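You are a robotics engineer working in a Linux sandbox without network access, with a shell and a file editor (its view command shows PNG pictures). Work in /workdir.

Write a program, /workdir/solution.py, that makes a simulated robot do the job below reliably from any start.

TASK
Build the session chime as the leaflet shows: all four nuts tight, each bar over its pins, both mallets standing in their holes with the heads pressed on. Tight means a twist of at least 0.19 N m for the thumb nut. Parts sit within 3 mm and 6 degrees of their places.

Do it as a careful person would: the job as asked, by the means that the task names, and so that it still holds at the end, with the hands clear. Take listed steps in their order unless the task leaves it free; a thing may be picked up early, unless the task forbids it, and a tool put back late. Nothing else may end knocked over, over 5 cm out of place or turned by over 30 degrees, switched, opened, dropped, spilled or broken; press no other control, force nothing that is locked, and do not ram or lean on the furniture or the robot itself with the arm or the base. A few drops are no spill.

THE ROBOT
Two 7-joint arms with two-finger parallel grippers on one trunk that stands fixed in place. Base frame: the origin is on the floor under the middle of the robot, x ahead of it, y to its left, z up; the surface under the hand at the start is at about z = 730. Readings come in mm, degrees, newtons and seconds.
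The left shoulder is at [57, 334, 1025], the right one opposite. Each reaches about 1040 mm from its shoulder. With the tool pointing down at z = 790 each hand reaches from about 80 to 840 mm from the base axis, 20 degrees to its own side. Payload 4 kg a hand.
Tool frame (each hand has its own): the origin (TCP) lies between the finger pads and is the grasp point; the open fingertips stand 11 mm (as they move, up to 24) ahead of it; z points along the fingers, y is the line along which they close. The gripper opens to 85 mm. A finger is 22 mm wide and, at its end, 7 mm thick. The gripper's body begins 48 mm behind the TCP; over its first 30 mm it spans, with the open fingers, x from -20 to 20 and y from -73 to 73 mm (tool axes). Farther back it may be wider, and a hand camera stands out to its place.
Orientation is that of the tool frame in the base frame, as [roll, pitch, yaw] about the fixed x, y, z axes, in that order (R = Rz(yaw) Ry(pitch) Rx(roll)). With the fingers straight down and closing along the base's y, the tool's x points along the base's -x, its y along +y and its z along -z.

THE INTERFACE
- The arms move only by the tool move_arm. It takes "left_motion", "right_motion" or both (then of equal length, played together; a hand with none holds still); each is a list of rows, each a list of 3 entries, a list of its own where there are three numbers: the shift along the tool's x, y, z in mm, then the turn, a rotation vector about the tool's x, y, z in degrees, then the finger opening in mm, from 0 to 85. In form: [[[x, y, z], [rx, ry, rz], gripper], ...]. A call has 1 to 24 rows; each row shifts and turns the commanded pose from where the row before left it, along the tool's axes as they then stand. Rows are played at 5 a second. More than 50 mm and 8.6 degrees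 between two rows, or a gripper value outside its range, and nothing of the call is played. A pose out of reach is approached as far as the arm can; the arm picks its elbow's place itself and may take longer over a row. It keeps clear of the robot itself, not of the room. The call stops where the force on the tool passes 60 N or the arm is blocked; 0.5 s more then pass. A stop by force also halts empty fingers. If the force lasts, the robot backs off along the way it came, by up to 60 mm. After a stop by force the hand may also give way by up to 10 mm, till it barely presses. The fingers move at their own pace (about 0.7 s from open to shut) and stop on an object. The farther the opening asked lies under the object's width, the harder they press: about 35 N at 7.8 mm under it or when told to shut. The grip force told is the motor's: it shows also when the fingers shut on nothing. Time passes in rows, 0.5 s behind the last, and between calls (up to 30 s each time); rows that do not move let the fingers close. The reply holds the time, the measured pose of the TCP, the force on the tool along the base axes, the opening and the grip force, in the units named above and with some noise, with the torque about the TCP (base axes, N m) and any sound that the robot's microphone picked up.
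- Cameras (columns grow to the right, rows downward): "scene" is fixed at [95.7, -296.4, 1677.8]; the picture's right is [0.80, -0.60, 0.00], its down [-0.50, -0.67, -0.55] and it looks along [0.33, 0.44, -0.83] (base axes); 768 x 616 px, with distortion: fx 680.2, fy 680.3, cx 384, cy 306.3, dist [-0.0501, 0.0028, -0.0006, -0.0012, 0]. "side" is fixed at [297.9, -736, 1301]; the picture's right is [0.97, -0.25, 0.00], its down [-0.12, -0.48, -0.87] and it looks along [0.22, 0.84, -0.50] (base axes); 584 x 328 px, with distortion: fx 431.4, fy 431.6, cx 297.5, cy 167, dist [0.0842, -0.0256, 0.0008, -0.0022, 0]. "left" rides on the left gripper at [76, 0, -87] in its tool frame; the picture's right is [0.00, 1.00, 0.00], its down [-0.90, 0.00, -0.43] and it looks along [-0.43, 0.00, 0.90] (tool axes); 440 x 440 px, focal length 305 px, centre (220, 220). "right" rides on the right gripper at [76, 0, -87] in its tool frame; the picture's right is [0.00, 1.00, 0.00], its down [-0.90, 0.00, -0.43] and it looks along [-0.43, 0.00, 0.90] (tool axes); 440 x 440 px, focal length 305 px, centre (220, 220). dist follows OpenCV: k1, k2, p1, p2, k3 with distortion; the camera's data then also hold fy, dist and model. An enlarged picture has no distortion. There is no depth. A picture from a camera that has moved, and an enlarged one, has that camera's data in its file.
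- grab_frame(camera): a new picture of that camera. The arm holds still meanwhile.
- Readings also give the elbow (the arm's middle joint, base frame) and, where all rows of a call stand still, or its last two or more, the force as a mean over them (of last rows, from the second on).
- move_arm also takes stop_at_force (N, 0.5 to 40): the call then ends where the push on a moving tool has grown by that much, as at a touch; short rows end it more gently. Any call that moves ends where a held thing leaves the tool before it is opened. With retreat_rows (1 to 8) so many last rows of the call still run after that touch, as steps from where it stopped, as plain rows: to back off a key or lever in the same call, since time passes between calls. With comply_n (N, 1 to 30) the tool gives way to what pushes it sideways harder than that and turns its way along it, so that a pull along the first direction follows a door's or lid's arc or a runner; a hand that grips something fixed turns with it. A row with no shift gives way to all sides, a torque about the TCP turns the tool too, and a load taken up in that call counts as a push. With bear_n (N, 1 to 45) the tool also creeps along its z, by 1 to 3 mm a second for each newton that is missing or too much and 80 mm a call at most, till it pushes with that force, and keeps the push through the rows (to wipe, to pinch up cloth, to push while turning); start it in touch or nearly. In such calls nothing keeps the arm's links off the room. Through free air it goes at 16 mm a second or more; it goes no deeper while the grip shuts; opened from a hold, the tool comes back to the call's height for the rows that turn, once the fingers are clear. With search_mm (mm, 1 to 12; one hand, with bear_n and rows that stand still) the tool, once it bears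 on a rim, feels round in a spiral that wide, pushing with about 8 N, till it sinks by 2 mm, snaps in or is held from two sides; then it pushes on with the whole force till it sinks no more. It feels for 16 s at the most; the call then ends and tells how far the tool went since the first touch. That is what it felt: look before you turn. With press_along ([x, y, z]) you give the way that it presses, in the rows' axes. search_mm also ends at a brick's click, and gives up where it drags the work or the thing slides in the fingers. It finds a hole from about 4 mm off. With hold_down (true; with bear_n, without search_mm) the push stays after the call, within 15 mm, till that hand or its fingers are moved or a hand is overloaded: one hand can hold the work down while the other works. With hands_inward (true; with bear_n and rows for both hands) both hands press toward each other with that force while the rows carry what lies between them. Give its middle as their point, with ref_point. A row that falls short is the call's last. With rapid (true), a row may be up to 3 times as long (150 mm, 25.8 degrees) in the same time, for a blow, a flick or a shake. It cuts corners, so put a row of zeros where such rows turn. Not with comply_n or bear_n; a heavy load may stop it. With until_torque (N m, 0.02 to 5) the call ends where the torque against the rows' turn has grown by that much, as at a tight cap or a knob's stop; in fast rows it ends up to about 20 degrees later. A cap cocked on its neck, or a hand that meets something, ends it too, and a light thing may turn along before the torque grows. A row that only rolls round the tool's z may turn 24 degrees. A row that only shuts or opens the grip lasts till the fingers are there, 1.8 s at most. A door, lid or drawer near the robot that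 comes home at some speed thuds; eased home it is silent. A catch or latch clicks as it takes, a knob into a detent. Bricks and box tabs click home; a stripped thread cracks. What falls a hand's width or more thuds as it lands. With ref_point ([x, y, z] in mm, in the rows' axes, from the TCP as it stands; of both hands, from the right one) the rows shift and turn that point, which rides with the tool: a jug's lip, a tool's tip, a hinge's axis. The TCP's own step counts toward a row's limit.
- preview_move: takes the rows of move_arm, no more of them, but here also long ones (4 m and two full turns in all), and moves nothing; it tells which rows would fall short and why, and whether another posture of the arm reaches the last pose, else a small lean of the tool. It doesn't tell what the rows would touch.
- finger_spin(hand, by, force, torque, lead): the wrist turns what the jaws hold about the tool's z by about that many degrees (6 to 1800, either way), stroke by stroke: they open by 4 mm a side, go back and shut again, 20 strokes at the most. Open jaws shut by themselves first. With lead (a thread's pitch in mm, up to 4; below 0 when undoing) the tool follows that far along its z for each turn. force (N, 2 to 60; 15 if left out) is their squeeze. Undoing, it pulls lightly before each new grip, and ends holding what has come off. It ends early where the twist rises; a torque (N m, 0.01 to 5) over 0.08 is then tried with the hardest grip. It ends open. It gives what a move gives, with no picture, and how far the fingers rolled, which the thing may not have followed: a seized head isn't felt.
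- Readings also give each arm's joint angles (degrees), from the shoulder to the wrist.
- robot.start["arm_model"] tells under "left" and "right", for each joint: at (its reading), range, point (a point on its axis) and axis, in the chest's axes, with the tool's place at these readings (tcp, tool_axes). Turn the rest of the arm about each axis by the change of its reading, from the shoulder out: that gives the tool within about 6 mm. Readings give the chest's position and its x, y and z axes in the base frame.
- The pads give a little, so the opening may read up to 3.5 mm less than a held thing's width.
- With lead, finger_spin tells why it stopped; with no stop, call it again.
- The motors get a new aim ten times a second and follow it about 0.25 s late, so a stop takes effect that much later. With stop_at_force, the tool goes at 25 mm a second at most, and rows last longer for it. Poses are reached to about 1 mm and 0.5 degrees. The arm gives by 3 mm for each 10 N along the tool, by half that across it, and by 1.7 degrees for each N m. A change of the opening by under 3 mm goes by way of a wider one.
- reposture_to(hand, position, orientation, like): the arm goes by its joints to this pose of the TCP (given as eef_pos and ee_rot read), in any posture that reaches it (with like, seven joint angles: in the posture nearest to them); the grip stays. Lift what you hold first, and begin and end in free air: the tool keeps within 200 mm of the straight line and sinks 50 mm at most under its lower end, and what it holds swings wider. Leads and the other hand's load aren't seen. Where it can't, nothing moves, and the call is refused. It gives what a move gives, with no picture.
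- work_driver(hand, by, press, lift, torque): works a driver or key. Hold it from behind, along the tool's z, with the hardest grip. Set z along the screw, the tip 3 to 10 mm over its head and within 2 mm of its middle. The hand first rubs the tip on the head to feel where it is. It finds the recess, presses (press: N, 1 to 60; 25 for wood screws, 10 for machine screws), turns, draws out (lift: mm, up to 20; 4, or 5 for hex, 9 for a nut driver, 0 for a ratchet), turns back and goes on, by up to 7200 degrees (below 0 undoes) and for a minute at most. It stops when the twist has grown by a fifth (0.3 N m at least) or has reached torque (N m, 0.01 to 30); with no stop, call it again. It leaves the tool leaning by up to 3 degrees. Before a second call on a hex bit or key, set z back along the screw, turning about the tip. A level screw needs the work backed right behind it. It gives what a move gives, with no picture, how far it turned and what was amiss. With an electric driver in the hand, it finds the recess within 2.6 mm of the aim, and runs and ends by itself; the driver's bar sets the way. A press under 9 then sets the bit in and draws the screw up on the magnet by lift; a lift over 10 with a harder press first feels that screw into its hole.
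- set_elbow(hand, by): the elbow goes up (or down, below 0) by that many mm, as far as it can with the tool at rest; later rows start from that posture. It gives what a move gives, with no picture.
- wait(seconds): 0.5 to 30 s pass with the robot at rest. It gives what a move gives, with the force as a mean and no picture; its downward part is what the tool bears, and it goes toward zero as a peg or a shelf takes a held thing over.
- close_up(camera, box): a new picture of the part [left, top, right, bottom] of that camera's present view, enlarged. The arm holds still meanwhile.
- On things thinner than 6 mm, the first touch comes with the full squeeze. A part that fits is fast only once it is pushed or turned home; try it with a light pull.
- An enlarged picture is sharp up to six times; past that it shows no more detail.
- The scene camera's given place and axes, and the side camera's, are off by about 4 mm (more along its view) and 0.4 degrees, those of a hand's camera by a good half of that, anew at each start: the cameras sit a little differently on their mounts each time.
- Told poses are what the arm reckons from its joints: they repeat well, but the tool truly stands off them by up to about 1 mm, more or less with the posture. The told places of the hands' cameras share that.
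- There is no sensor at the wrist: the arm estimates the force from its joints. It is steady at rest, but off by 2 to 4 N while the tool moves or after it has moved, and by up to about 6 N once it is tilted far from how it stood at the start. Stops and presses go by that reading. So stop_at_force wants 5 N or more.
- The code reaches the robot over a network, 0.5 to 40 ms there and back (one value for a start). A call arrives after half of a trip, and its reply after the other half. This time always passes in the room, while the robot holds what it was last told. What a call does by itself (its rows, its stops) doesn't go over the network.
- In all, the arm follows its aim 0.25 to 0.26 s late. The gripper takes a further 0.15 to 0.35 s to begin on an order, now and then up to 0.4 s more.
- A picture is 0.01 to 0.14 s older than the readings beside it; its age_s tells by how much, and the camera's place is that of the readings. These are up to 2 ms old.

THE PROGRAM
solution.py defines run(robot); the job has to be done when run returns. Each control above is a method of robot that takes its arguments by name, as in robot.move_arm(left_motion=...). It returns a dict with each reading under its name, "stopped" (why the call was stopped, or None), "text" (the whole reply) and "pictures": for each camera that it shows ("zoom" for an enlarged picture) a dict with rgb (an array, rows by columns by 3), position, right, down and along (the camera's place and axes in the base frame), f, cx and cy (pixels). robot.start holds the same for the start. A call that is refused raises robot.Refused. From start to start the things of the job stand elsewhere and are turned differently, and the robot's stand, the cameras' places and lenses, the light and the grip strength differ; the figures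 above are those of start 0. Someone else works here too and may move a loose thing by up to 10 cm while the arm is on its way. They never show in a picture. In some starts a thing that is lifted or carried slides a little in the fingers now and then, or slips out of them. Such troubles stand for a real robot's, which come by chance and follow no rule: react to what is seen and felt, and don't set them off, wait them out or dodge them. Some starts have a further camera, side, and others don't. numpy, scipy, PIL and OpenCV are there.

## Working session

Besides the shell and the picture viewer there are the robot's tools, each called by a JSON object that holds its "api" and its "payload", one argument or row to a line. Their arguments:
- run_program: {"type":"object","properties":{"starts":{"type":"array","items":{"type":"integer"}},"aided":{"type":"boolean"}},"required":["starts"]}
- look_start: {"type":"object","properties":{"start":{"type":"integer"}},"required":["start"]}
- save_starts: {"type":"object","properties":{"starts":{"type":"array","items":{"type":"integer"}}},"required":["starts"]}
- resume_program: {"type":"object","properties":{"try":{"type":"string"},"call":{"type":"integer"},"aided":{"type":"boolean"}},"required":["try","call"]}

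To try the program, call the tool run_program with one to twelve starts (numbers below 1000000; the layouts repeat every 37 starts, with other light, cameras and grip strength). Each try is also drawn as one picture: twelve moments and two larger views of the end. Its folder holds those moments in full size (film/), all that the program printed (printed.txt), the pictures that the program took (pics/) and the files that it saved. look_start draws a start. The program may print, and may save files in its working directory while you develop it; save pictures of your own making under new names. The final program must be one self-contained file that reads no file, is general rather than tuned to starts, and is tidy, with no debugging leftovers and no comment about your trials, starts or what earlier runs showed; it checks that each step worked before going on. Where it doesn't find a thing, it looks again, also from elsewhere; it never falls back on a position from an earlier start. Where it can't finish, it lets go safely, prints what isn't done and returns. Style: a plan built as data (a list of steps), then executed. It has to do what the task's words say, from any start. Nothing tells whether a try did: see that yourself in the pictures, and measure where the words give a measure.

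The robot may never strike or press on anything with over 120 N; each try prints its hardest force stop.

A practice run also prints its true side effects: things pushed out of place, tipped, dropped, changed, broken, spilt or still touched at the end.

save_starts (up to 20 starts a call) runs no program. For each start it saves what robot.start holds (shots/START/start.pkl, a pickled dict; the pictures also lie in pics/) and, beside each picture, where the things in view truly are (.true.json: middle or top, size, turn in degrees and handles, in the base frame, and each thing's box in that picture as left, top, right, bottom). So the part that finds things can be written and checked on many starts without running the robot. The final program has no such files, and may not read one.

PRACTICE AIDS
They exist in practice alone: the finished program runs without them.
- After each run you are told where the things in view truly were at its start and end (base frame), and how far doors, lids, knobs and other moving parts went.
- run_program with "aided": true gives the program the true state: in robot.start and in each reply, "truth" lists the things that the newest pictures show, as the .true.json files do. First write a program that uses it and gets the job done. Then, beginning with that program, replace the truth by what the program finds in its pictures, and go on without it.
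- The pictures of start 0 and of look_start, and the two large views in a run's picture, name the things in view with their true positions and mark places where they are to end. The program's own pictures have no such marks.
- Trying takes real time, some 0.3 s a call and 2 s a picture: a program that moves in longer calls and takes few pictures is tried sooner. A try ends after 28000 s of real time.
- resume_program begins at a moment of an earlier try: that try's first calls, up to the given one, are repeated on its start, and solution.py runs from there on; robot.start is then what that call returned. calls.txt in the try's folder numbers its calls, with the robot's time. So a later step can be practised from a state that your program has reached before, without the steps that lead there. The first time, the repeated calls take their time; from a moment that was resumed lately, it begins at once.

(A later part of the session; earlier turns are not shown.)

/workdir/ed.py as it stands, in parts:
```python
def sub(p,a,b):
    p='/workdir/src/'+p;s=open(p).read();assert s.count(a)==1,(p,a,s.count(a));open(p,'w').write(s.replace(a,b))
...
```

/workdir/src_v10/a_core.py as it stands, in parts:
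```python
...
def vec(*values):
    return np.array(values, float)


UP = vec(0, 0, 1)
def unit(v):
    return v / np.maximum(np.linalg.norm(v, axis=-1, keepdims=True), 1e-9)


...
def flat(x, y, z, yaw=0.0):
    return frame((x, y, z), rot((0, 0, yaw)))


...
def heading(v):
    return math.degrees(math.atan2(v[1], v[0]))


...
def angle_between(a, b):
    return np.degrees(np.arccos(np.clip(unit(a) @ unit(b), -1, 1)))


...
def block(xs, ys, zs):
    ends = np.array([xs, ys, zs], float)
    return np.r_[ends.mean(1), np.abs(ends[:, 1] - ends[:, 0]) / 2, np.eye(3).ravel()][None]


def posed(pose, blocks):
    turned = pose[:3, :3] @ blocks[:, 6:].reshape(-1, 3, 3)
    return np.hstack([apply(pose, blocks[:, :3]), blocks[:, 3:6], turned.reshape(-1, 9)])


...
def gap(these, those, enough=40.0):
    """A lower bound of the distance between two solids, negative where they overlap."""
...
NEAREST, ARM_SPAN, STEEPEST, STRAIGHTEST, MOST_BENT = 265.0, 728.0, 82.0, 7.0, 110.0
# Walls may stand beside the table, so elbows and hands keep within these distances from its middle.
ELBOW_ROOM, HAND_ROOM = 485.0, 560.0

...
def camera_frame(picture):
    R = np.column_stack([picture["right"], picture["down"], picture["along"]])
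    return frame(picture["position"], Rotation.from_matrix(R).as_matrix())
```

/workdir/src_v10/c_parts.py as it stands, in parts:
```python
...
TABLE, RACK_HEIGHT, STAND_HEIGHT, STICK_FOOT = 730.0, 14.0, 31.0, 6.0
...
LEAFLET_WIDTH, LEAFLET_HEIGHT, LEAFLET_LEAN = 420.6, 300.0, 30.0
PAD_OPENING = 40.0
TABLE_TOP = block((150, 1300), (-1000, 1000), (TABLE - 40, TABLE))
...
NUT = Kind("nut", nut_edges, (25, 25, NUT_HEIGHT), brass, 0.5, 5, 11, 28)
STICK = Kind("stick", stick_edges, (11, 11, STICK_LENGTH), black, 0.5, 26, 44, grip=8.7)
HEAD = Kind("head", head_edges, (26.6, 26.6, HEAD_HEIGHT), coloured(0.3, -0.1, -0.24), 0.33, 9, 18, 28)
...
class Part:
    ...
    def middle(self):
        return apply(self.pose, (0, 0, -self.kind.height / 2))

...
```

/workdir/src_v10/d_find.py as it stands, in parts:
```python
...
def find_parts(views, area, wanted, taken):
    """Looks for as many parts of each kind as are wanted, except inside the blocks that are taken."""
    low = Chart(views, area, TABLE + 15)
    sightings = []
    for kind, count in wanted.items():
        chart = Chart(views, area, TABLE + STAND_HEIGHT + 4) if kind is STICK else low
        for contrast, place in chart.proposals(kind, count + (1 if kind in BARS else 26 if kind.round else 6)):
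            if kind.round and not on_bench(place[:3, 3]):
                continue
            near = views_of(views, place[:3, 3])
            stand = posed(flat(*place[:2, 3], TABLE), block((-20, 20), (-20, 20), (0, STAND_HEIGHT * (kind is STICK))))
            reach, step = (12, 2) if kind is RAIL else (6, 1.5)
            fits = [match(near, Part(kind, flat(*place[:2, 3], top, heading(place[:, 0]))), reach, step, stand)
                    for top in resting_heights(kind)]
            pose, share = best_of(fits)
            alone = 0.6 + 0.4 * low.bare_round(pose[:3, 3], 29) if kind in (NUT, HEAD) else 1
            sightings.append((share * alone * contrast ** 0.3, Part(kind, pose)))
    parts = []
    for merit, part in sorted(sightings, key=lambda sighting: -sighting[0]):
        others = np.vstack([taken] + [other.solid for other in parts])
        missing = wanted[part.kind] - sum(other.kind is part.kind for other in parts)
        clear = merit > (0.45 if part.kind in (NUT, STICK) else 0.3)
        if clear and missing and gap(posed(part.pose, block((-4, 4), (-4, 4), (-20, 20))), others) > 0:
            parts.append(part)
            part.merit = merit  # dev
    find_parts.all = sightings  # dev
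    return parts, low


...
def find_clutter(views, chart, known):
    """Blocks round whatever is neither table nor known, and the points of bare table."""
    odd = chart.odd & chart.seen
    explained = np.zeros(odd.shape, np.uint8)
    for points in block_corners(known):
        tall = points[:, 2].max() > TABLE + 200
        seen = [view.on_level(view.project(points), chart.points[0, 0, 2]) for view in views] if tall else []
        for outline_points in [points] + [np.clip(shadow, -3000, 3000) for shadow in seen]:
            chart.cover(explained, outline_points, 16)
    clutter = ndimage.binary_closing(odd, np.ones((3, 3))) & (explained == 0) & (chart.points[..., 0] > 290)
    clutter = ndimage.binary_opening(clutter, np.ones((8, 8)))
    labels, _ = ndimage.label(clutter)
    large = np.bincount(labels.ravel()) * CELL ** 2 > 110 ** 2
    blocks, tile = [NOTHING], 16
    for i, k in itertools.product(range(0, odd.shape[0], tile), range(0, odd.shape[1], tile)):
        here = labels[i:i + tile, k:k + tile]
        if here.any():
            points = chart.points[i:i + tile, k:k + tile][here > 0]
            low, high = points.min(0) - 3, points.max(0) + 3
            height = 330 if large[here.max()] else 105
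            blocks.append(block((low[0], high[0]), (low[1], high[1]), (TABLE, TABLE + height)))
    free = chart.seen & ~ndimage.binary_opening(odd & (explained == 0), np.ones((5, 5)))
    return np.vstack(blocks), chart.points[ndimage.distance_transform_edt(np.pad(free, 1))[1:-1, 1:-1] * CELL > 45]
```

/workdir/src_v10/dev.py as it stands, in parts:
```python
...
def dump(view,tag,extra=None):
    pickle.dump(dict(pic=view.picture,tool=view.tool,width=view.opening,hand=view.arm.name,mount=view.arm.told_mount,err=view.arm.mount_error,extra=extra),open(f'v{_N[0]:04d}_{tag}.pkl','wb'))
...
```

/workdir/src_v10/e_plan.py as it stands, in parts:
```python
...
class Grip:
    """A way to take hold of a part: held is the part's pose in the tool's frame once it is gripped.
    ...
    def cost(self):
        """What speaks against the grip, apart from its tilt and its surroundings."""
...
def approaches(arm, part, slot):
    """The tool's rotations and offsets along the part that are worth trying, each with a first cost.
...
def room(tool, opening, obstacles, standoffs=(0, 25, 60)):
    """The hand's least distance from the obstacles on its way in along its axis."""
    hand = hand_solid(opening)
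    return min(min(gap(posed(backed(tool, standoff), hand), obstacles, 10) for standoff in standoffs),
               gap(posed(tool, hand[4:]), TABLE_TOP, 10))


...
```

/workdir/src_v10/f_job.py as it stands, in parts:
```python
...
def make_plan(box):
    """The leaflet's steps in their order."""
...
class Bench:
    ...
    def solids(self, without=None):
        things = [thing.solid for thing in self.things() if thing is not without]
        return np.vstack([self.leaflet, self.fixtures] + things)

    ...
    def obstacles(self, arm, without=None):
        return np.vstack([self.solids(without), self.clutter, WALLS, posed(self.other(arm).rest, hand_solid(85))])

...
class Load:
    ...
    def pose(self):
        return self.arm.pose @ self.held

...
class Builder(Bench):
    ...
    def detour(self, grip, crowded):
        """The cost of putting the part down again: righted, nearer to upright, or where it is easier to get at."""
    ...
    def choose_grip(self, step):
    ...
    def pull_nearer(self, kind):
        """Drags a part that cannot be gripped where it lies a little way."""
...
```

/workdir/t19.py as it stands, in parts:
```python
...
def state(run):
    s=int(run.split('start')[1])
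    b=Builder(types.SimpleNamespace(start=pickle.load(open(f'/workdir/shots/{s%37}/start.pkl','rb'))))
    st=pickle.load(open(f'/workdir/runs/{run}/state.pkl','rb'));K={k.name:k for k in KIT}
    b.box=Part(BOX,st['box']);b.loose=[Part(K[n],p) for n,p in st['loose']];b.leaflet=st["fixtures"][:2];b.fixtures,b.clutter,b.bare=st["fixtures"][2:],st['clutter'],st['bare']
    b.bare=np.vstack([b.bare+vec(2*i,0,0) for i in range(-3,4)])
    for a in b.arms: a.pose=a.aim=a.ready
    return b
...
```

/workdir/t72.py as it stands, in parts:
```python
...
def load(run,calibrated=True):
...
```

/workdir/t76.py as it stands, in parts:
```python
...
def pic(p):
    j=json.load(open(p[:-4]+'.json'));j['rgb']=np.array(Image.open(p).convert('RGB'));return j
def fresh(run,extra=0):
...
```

View /workdir/v/a.png

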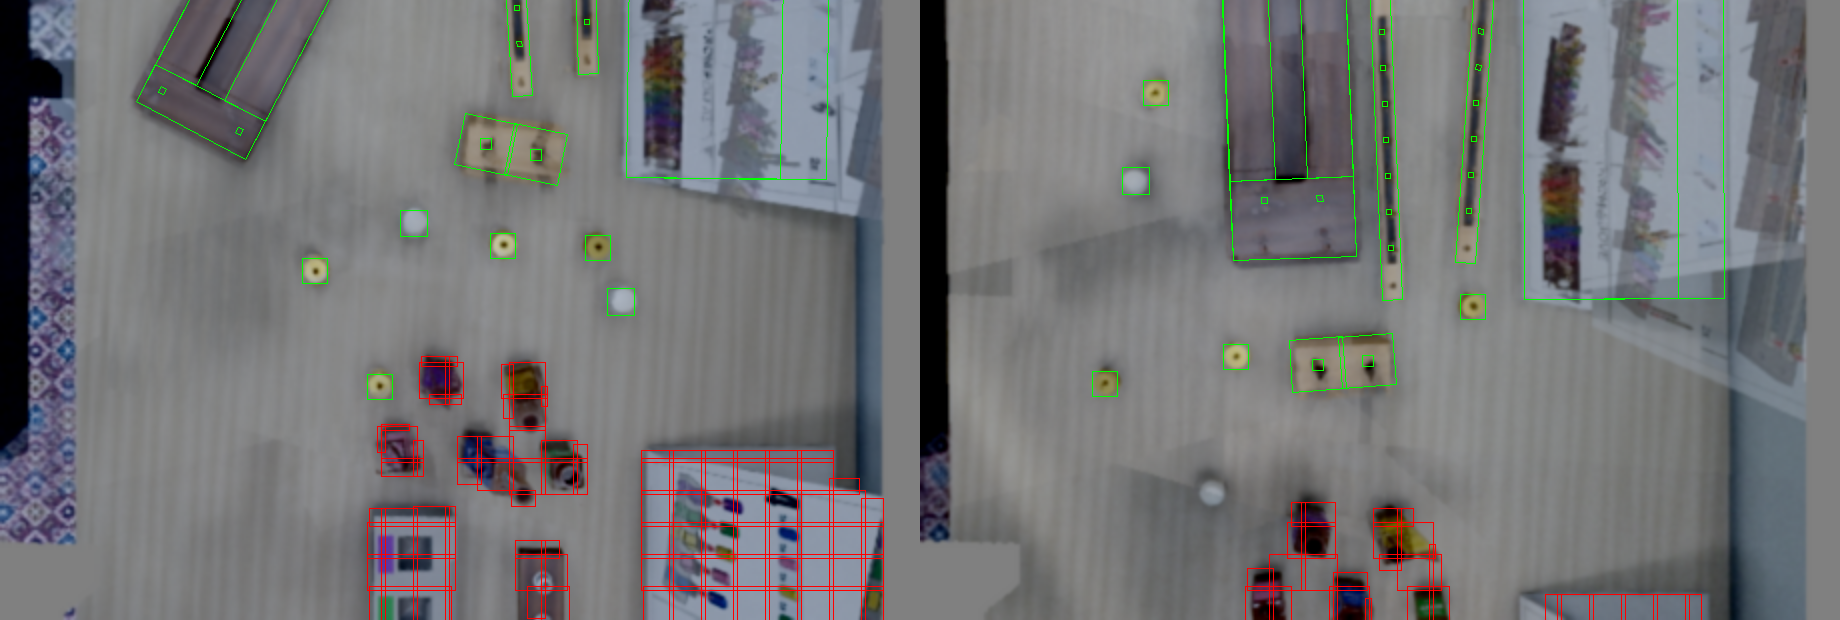

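View /workdir/runs/031_start26/film.png

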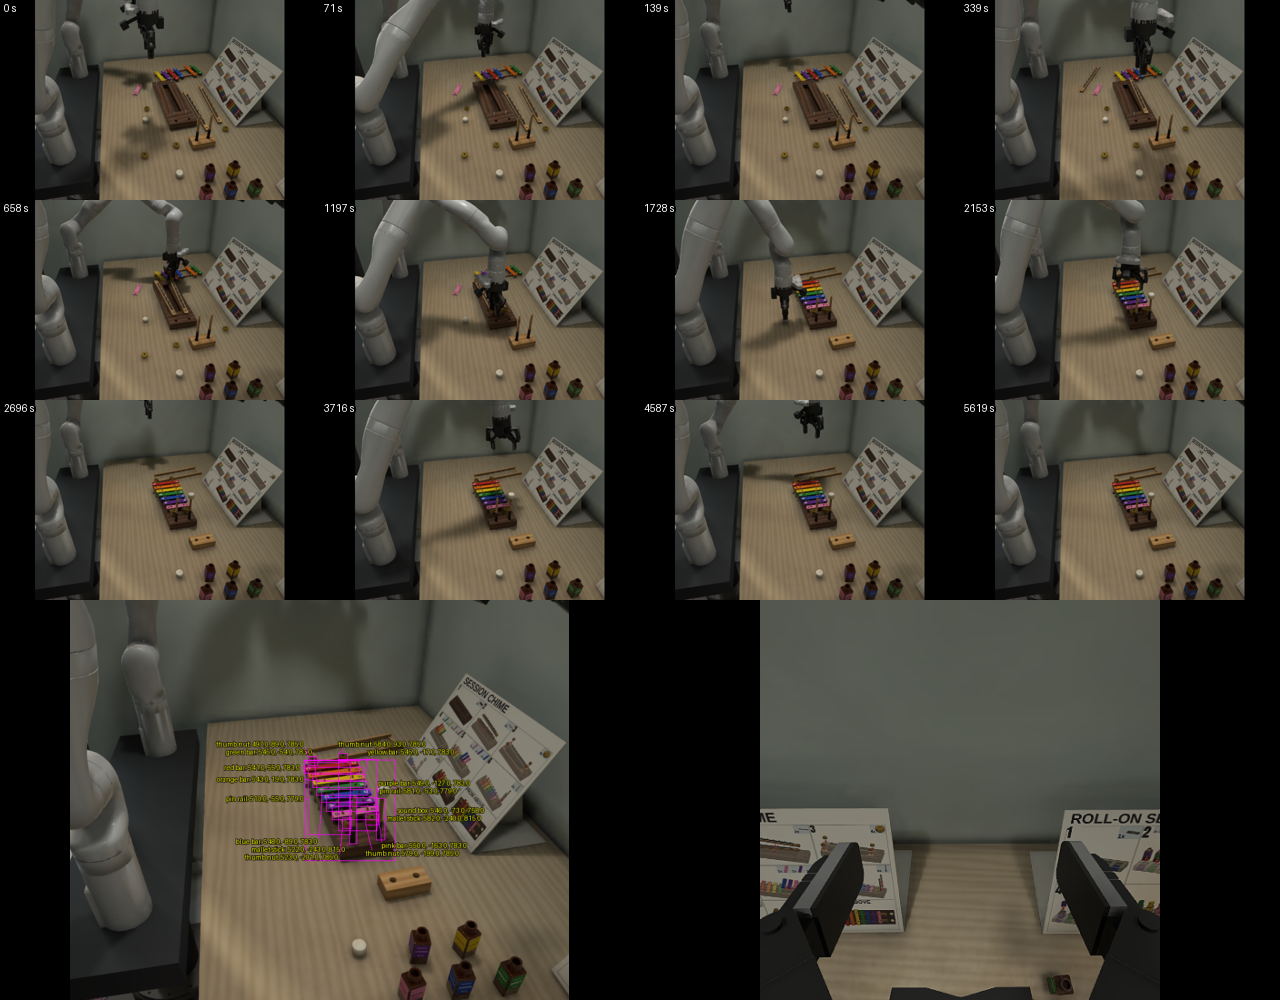

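```bash
cd /workdir && cat > t77.py <<'E'
from t76 import *
b=fresh('031_start22');pickle.dump(dict(box=b.box.pose,loose=[(p.kind.name,p.pose) for p in b.loose],fixtures=np.vstack([b.leaflet,b.fixtures]),clutter=b.clutter,bare=b.bare[::7].astype('f4')),open('/workdir/runs/031_start22/state.pkl','wb'))
b.loose=[p for p in b.loose if p.kind is not NUT or p.pose[1,3]<-350]
part=[p for p in b.loose if p.kind is NUT][0];part.pose[:2,3]=(558,-383)
step=make_plan(b.box.pose)[5]
print(b.choose_grip(step))
arm=b.arms[1];obs=b.obstacles(arm,part);res=[]
for c,*way in approaches(arm,part,0):
    g=Grip(arm,part,*way)
    if g.cost()<np.inf: res.append((round(float(room(g.tool,g.opening,obs)),1),round(float(angle_between(g.tool[:3,2],-UP))),round(heading(g.tool[:,2])),round(heading(g.tool[:,1])),round(g.roll),round(float(b.detour(g,False)),0)))
print(len(res),sorted(res,reverse=True)[:12])
print([c[:6].round().astype(int).tolist() for c in b.clutter if abs(c[0]-558)<90 and abs(c[1]+383)<190])
E
L=GRIP python3 t77.py; python3 - <<'E'
import pickle,glob,numpy as np
seen=set()
for f in sorted(glob.glob('/workdir/runs/0[123][0-9]_start*/state.pkl'))[::-1]:
    s=int(f.split('/')[3].split('start')[1])
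    if s%37 in seen: continue
    seen.add(s%37)
    st=pickle.load(open(f,'rb'));b=st['bare']
    print(s%37,int(b[:,1].min()),int(b[:,1].max()),end=' | ')
E
```

```text
None
1360 [(-1.1, 0, 0, -125, 0, 45.0), (-3.1, 5, 55, -115, 5, 45.0), (-3.2, 9, 55, -115, 9, 45.0), (-3.2, 5, -105, -116, 5, 45.0), (-3.3, 9, -105, -116, 9, 45.0), (-3.4, 5, 35, -115, 4, 45.0), (-3.5, 5, -85, -116, 4, 45.0), (-3.6, 13, 55, -115, 13, 45.0), (-3.6, 13, -105, 64, 13, 45.0), (-3.6, 13, -105, -116, 13, 45.0), (-3.6, 9, 35, -115, 8, 45.0), (-3.6, 5, 15, -115, 3, 45.0)]
[[556, -541, 782, 9, 18, 52], [579, -541, 782, 18, 18, 52], [611, -541, 782, 18, 18, 52], [630, -541, 782, 5, 18, 52], [557, -518, 782, 8, 9, 52], [579, -518, 782, 18, 9, 52], [611, -517, 782, 18, 10, 52], [630, -517, 782, 5, 10, 52], [579, -468, 782, 18, 9, 52], [598, -468, 782, 5, 9, 52], [561, -440, 782, 4, 13, 52], [579, -445, 782, 18, 18, 52], [598, -452, 782, 5, 11, 52], [575, -428, 782, 14, 3, 52], [619, -400, 782, 10, 5, 52], [633, -400, 782, 8, 5, 52], [614, -381, 782, 15, 18, 52], [634, -381, 782, 9, 18, 52], [615, -362, 782, 14, 5, 52], [631, -362, 782, 6, 5, 52]]
22 -576 626 | 15 -576 578 | 11 -576 578 | 8 -576 626 | 7 -576 530 | 6 -576 626 | 3 -576 654 | 1 -576 626 | 0 -576 654 | 16 -576 578 | 13 -576 578 | 12 -576 530 | 2 -576 578 | 19 -576 628 | 10 -576 580 | 9 -576 578 | 17 -576 576 | 5 -576 530 | 4 -576 530 | 14 -576 530 | 18 -576 532 | 
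```

```bash
cd /workdir && python3 - <<'E'
import cv2,numpy as np,glob
ims=[cv2.imread(f'runs/031_start{s}/pics/000_{c}.png') for s,c in ((22,'scene'),(26,'scene'))]
f=sorted(glob.glob('runs/031_start22/pics/02*_right.png'))
top=np.hstack(ims);low=np.hstack([cv2.resize(cv2.imread(x),(512,512)) for x in f[:3]])
cv2.imwrite('v/a.png',np.vstack([top,low]))
E
```

```text
(no output)
```

View /workdir/v/a.png

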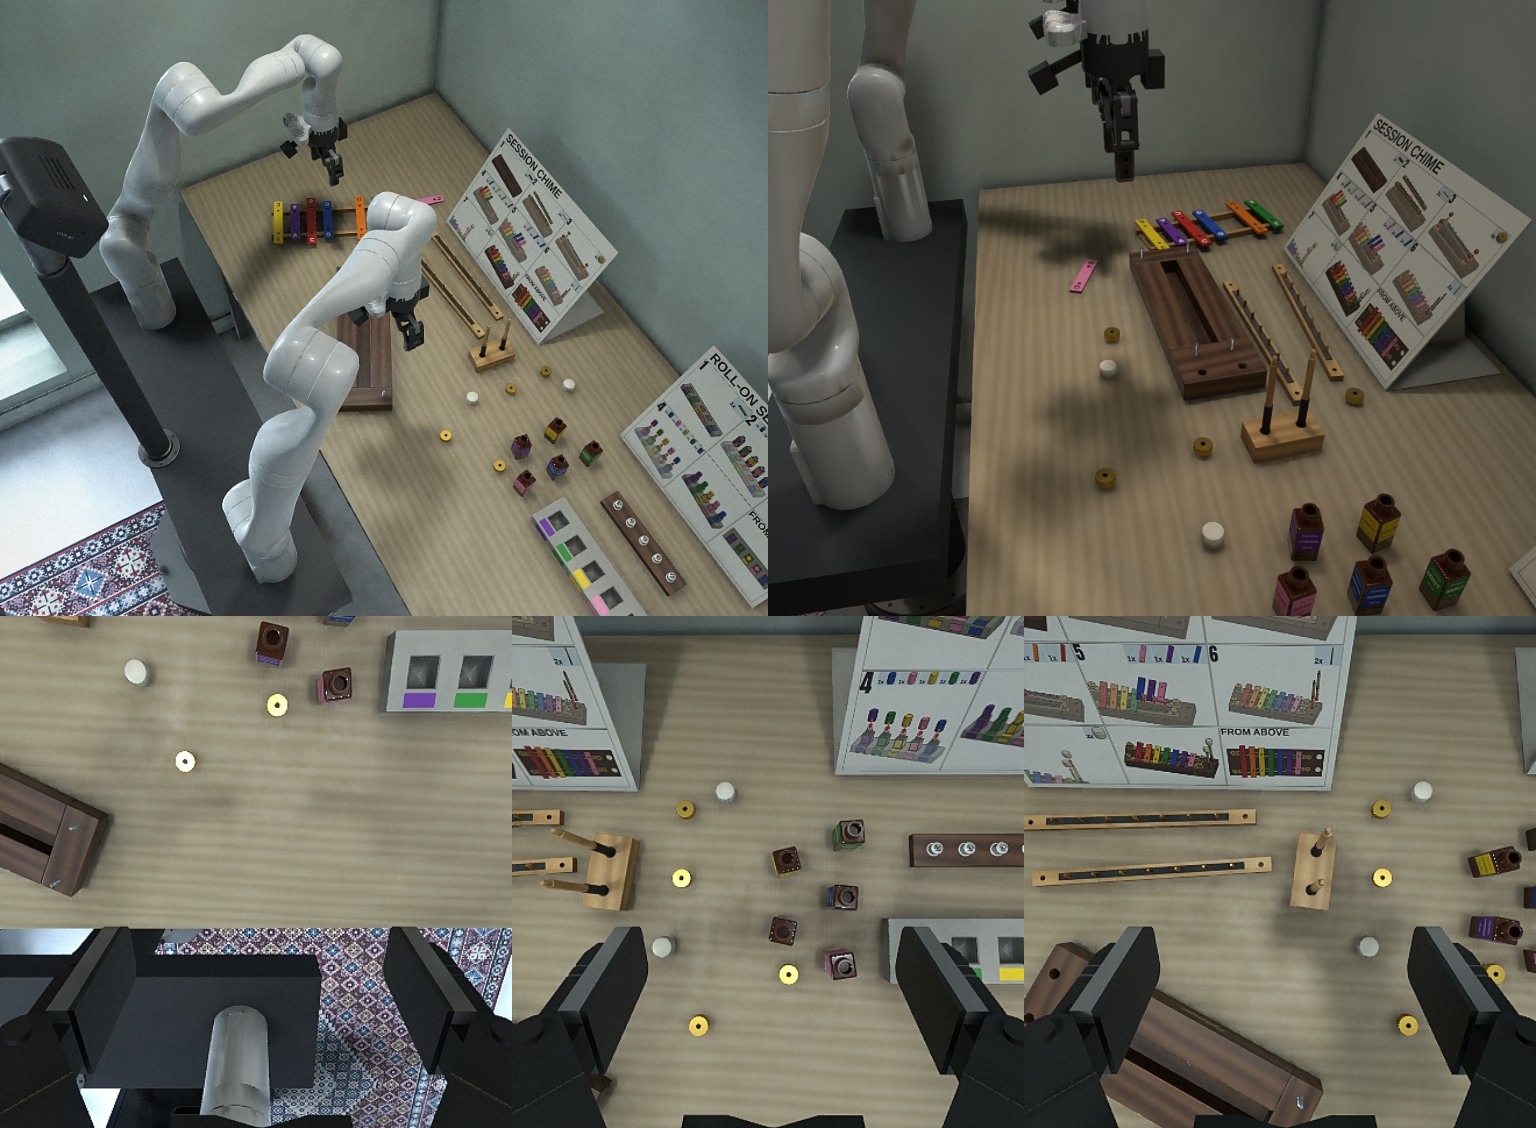

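```bash
cd /workdir && cat > t78.py <<'E'
from t76 import *
f=sorted(glob.glob('/workdir/runs/031_start22/pics/02*_right.png'))[:3]
P=[pic(x) for x in f]
def ray(p,u,v):
    u,v=u*440/512,v*440/512
    return np.array(p['position']),unit(camera_frame(p)[:3,:3]@vec((u-p['cx'])/p['f'],(v-p['cy'])/p['f'],1))
def tri(rs):
    A=sum(np.eye(3)-np.outer(d,d) for o,d in rs);return np.linalg.solve(A,sum((np.eye(3)-np.outer(d,d))@o for o,d in rs))
print('purple',tri([ray(P[0],274,636-616),ray(P[1],785-512,929-616),ray(P[2],1513-1024,930-616)]))
print('pink',tri([ray(P[0],339,683-616),ray(P[1],846-512,964-616)]))
print('yellow',tri([ray(P[1],789-512,857-616),ray(P[2],1510-1024,857-616)]))
print('nut',tri([ray(P[0],277,705-616),ray(P[1],788-512,974-616),ray(P[2],1496-1024,973-616)]))
E
python3 t78.py; for s in 20 21 22 23 24 25 26 27 28 29; do echo -n "$s: "; ls -l --time-style=+%H:%M runs/031_start$s/pics/000_left.png runs/031_start$s/film.png | awk '{printf "%s ",$6}'; done; grep -n "HAND_ROOM\|on_bench\|WORK_AREA =" src/[a-f]_*.py
```

```text
purple [ 617.85107368 -379.12576448  800.42349077]
pink [ 577.87008378 -449.83257966  790.65727567]
yellow [ 703.21969487 -385.14015496  795.35115997]
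nut [ 559.71218397 -385.76653718  750.28890648]
20: 00:00 00:00 21: 00:00 00:00 22: 00:00 00:00 23: 00:00 00:00 24: 00:00 00:00 25: 00:00 00:00 26: 00:00 00:00 27: 00:00 00:00 28: 00:00 00:00 29: 00:00 00:00 src/a_core.py:174:ELBOW_ROOM, HAND_ROOM = 485.0, 560.0
src/c_parts.py:16:WALLS = np.vstack([block((-300, 1300), side * vec(HAND_ROOM, 1000), (0, 2000)) for side in (-1, 1)])
src/d_find.py:5:WORK_AREA = (180, 1100, -620, 700)
src/d_find.py:120:            if kind.round and not on_bench(place[:3, 3]):
src/d_find.py:158:        if on_bench(place[:3, 3]) and not any(x < 12 + kind.length / 6 and y < 12 and z < 20 for x, y, z in apart):
src/d_find.py:163:def on_bench(point):
src/d_find.py:164:    return point[0] > 215 and abs(point[1]) < HAND_ROOM - 70
```

```bash
cd /workdir && python3 - <<'E'
from ed import *
sub('a_core.py','''# Walls may stand beside the table, so elbows and hands keep within these distances from its middle.
ELBOW_ROOM, HAND_ROOM = 485.0, 560.0''','''# A wall may stand close on the left, so the elbows keep within this distance from the middle.
ELBOW_ROOM = 485.0''')
sub('c_parts.py','''WALLS = np.vstack([block((-300, 1300), side * vec(HAND_ROOM, 1000), (0, 2000)) for side in (-1, 1)])''',
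'''# The hands keep between the wall on the left and the end of what their cameras survey on the right.
WALLS = np.vstack([block((-300, 1300), ys, (0, 2000)) for ys in ((560, 1000), (-1000, -700))])''')
sub('d_find.py','WORK_AREA = (180, 1100, -620, 700)','WORK_AREA = (180, 1100, -700, 700)')
sub('d_find.py','return point[0] > 215 and abs(point[1]) < HAND_ROOM - 70','return point[0] > 215 and -610 < point[1] < 510')
sub('d_find.py','height = 330 if large[here.max()] else 105','height = 330 if large[here.max()] else BOTTLE_HEIGHT')
sub('c_parts.py','PAD_OPENING = 40.0','BOTTLE_HEIGHT, PAD_OPENING = 66.0, 40.0')
sub('d_find.py','clear = merit > (0.45 if part.kind in (NUT, STICK) else 0.3)','clear = merit > {NUT: 0.45, STICK: 0.45, HEAD: 0.38}.get(part.kind, 0.3)')
E
cat > t79.py <<'E'
from t76 import *
rng=np.random.default_rng(int(sys.argv[1]))
for run in sys.argv[2:]:
    b=fresh(run);t=time.time();plan=make_plan(b.box.pose)
    print(run,[(p.kind.name[0],*p.pose[:2,3].round().astype(int).tolist(),round(float(p.merit),2)) for p in b.loose if p.kind in (NUT,HEAD)],'tall',[int((b.clutter[:,5]>100)[b.clutter[:,0]<720].sum())],flush=True)
    base=[p for p in b.loose];res=[]
    for k in range(400):
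        if len(res)>=int(os.environ.get('N',8)): break
        kind=(NUT,HEAD)[len(res)%2];xy=vec(rng.uniform(330,860),rng.uniform(-560,-280))
        if run.endswith('22') and not res: xy=vec(558,-383)
        if run.endswith('26') and len(res)==1: xy=vec(472,-493)
        b.loose=[p for p in base if p.kind is not kind]
        col=posed(flat(*xy,TABLE),block((0,0),(0,0),(0,20)))
        d=gap(col,b.clutter,200)
        if len(res)>1 and (not 30<d<60) or d<30 or gap(col,b.solids(),100)<35: continue
        part=Part(kind,flat(*xy,TABLE+kind.height));b.loose.append(part)
        g=b.choose_grip(plan[5 if kind is NUT else 16]);r='-'
        if g: r='%s%.0f/%.0f'%(g.arm.name[0],angle_between(g.tool[:3,2],-UP),room(g.tool,g.opening,b.obstacles(g.arm,part)))
        else:
            def stop(*a,**k): raise KeyError
            b.travel=stop
            try: b.pull_nearer(kind)
            except KeyError: r='pull'
            except Trouble: r='NONE'
        res.append('%s(%d,%d)d%d:%s'%(kind.name[0],*xy,d,r))
    print('  ',*res,'%.0fs'%(time.time()-t),flush=True)
E
export OMP_NUM_THREADS=1; (timeout 170 python3 t79.py 1 031_start22 031_start20 031_start29 031_start25 > /tmp/a.txt 2>&1 & timeout 170 python3 t79.py 2 031_start26 031_start23 031_start24 031_start21 > /tmp/b.txt 2>&1; wait); cat /tmp/a.txt /tmp/b.txt
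```

```text
031_start22 [('n', 495, -272, 0.69), ('n', 559, -387, 0.67), ('n', 778, -248, 0.66), ('h', 594, -224, 0.64), ('n', 683, -246, 0.62), ('h', 801, -303, 0.48)] tall [52]
   n(558,-383)d41:r0/4 h(406,-294)d150:r5/10 n(654,-303)d53:r0/9 h(669,-321)d35:r5/7 n(686,-302)d54:r0/10 h(768,-312)d50:r5/10 n(789,-383)d57:r5/2 h(640,-324)d32:r9/8 6s
031_start20 [('n', 742, -341, 0.7), ('n', 356, -144, 0.63), ('n', 704, -174, 0.6), ('n', 440, -311, 0.59), ('h', 530, -350, 0.48), ('h', 432, -222, 0.43)] tall [42]
   n(388,-503)d100:r0/10 h(495,-398)d47:r0/10 n(442,-522)d46:r0/10 h(598,-340)d58:r0/10 n(841,-447)d47:r34/10 h(429,-450)d59:r0/10 n(661,-365)d39:r0/10 h(522,-346)d52:r0/10 3s
031_start29 [('n', 916, -327, 0.82), ('n', 381, -78, 0.73), ('n', 743, -247, 0.64), ('h', 718, -313, 0.62), ('n', 617, -195, 0.58)] tall [46]
   n(344,-434)d35:r0/10 h(527,-426)d79:r0/10 n(369,-290)d56:r0/10 h(616,-343)d32:r0/9 n(610,-388)d32:r13/1 h(347,-507)d38:r0/10 n(354,-511)d45:r0/10 h(835,-336)d52:r13/10 4s
031_start25 [('n', 736, -431, 0.77), ('n', 429, -401, 0.58), ('n', 474, -257, 0.58), ('n', 420, -242, 0.58), ('h', 458, -345, 0.42), ('h', 697, -377, 0.39)] tall [66]
   n(392,-459)d106:r0/10 h(379,-392)d124:r0/10 n(467,-485)d33:r0/9 h(625,-420)d36:r0/10 n(534,-403)d55:r0/10 h(442,-521)d56:r0/8 n(756,-485)d53:r0/3 h(591,-413)d43:r0/10 4s
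031_start26 [('n', 732, -307, 0.76), ('n', 495, -357, 0.71), ('n', 364, -384, 0.68), ('n', 415, -93, 0.63), ('h', 472, -492, 0.58), ('h', 396, -181, 0.47)] tall [77]
   n(761,-534)d52:r5/10 h(472,-493)d57:r0/10 n(697,-465)d43:r0/10 h(536,-457)d45:r0/10 n(750,-545)d41:r5/10 h(658,-452)d56:r0/10 n(842,-547)d47:r34/9 h(669,-459)d49:r0/10 4s
031_start23 [('n', 432, -309, 0.53)] tall [83]
   n(662,-366)d46:r0/6 h(802,-492)d69:r9/10 n(486,-377)d42:r0/10 h(840,-556)d44:r28/5 n(480,-423)d48:r0/10 h(578,-460)d49:r5/10 n(655,-480)d30:r0/8 h(608,-441)d53:r5/10 3s
031_start24 [('n', 485, -148, 0.74), ('n', 622, -188, 0.73), ('n', 842, -345, 0.72), ('n', 557, -297, 0.69), ('h', 411, -156, 0.55), ('h', 490, -249, 0.53)] tall [70]
   n(679,-298)d152:r0/2 h(517,-379)d83:r0/10 n(766,-432)d41:r0/9 h(501,-509)d51:r0/10 n(524,-491)d33:r0/8 h(801,-468)d44:r9/10 n(793,-503)d34:r9/5 h(817,-488)d58:r13/7 4s
031_start21 [('n', 755, -325, 0.66), ('n', 559, -319, 0.64), ('n', 442, -309, 0.58), ('n', 432, -32, 0.54), ('h', 500, -330, 0.47), ('h', 661, -324, 0.44)] tall [72]
   n(416,-309)d147:r0/10 h(438,-497)d64:r0/10 n(455,-512)d47:r0/10 h(787,-491)d51:r17/10 n(725,-436)d38:r0/10 h(545,-414)d42:r0/10 n(581,-400)d56:r0/9 h(500,-479)d37:r0/7 3s
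```

```bash
cd /workdir; grep -n "TRIES\|failed_searches\|ghosts" src/*.py; wc -l src/*.py
```

```text
src/f_job.py:47:        self.ghosts, self.failed_searches = [], 0
src/f_job.py:198:        point, variation = vec(*point[:2], TABLE), wrap(43 * self.failed_searches, 70)
src/f_job.py:207:            self.failed_searches += 1
src/f_job.py:223:        fits = [locate(near, kind, place, things) for place in places[:12 + 6 * min(self.failed_searches, 3)]
src/f_job.py:234:            false_alarms = sum(math.dist(part.middle, ghost) < 15 for ghost in self.ghosts)
src/f_job.py:267:            self.ghosts.append(suspect.middle)
src/f_job.py:330:TRIES = 16
src/f_job.py:379:        for _ in range(TRIES):
src/f_job.py:392:                self.ghosts, self.failed_searches = [], 0
src/f_job.py:522:            self.ghosts += [part.middle for part in parts]
src/x_drop.py:12:TRIES=10
src/x_fast.py:18:TRIES=6
src/x_right.py:17:TRIES=7
   424 src/a_core.py
   318 src/b_vision.py
   265 src/c_parts.py
   330 src/d_find.py
    34 src/dev.py
   306 src/e_plan.py
   813 src/f_job.py
    24 src/x_collect.py
    47 src/x_drop.py
    29 src/x_fast.py
    11 src/x_hand.py
     1 src/x_none.py
    14 src/x_pink.py
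    63 src/x_right.py
   123 src/x_try.py
  2802 total
```

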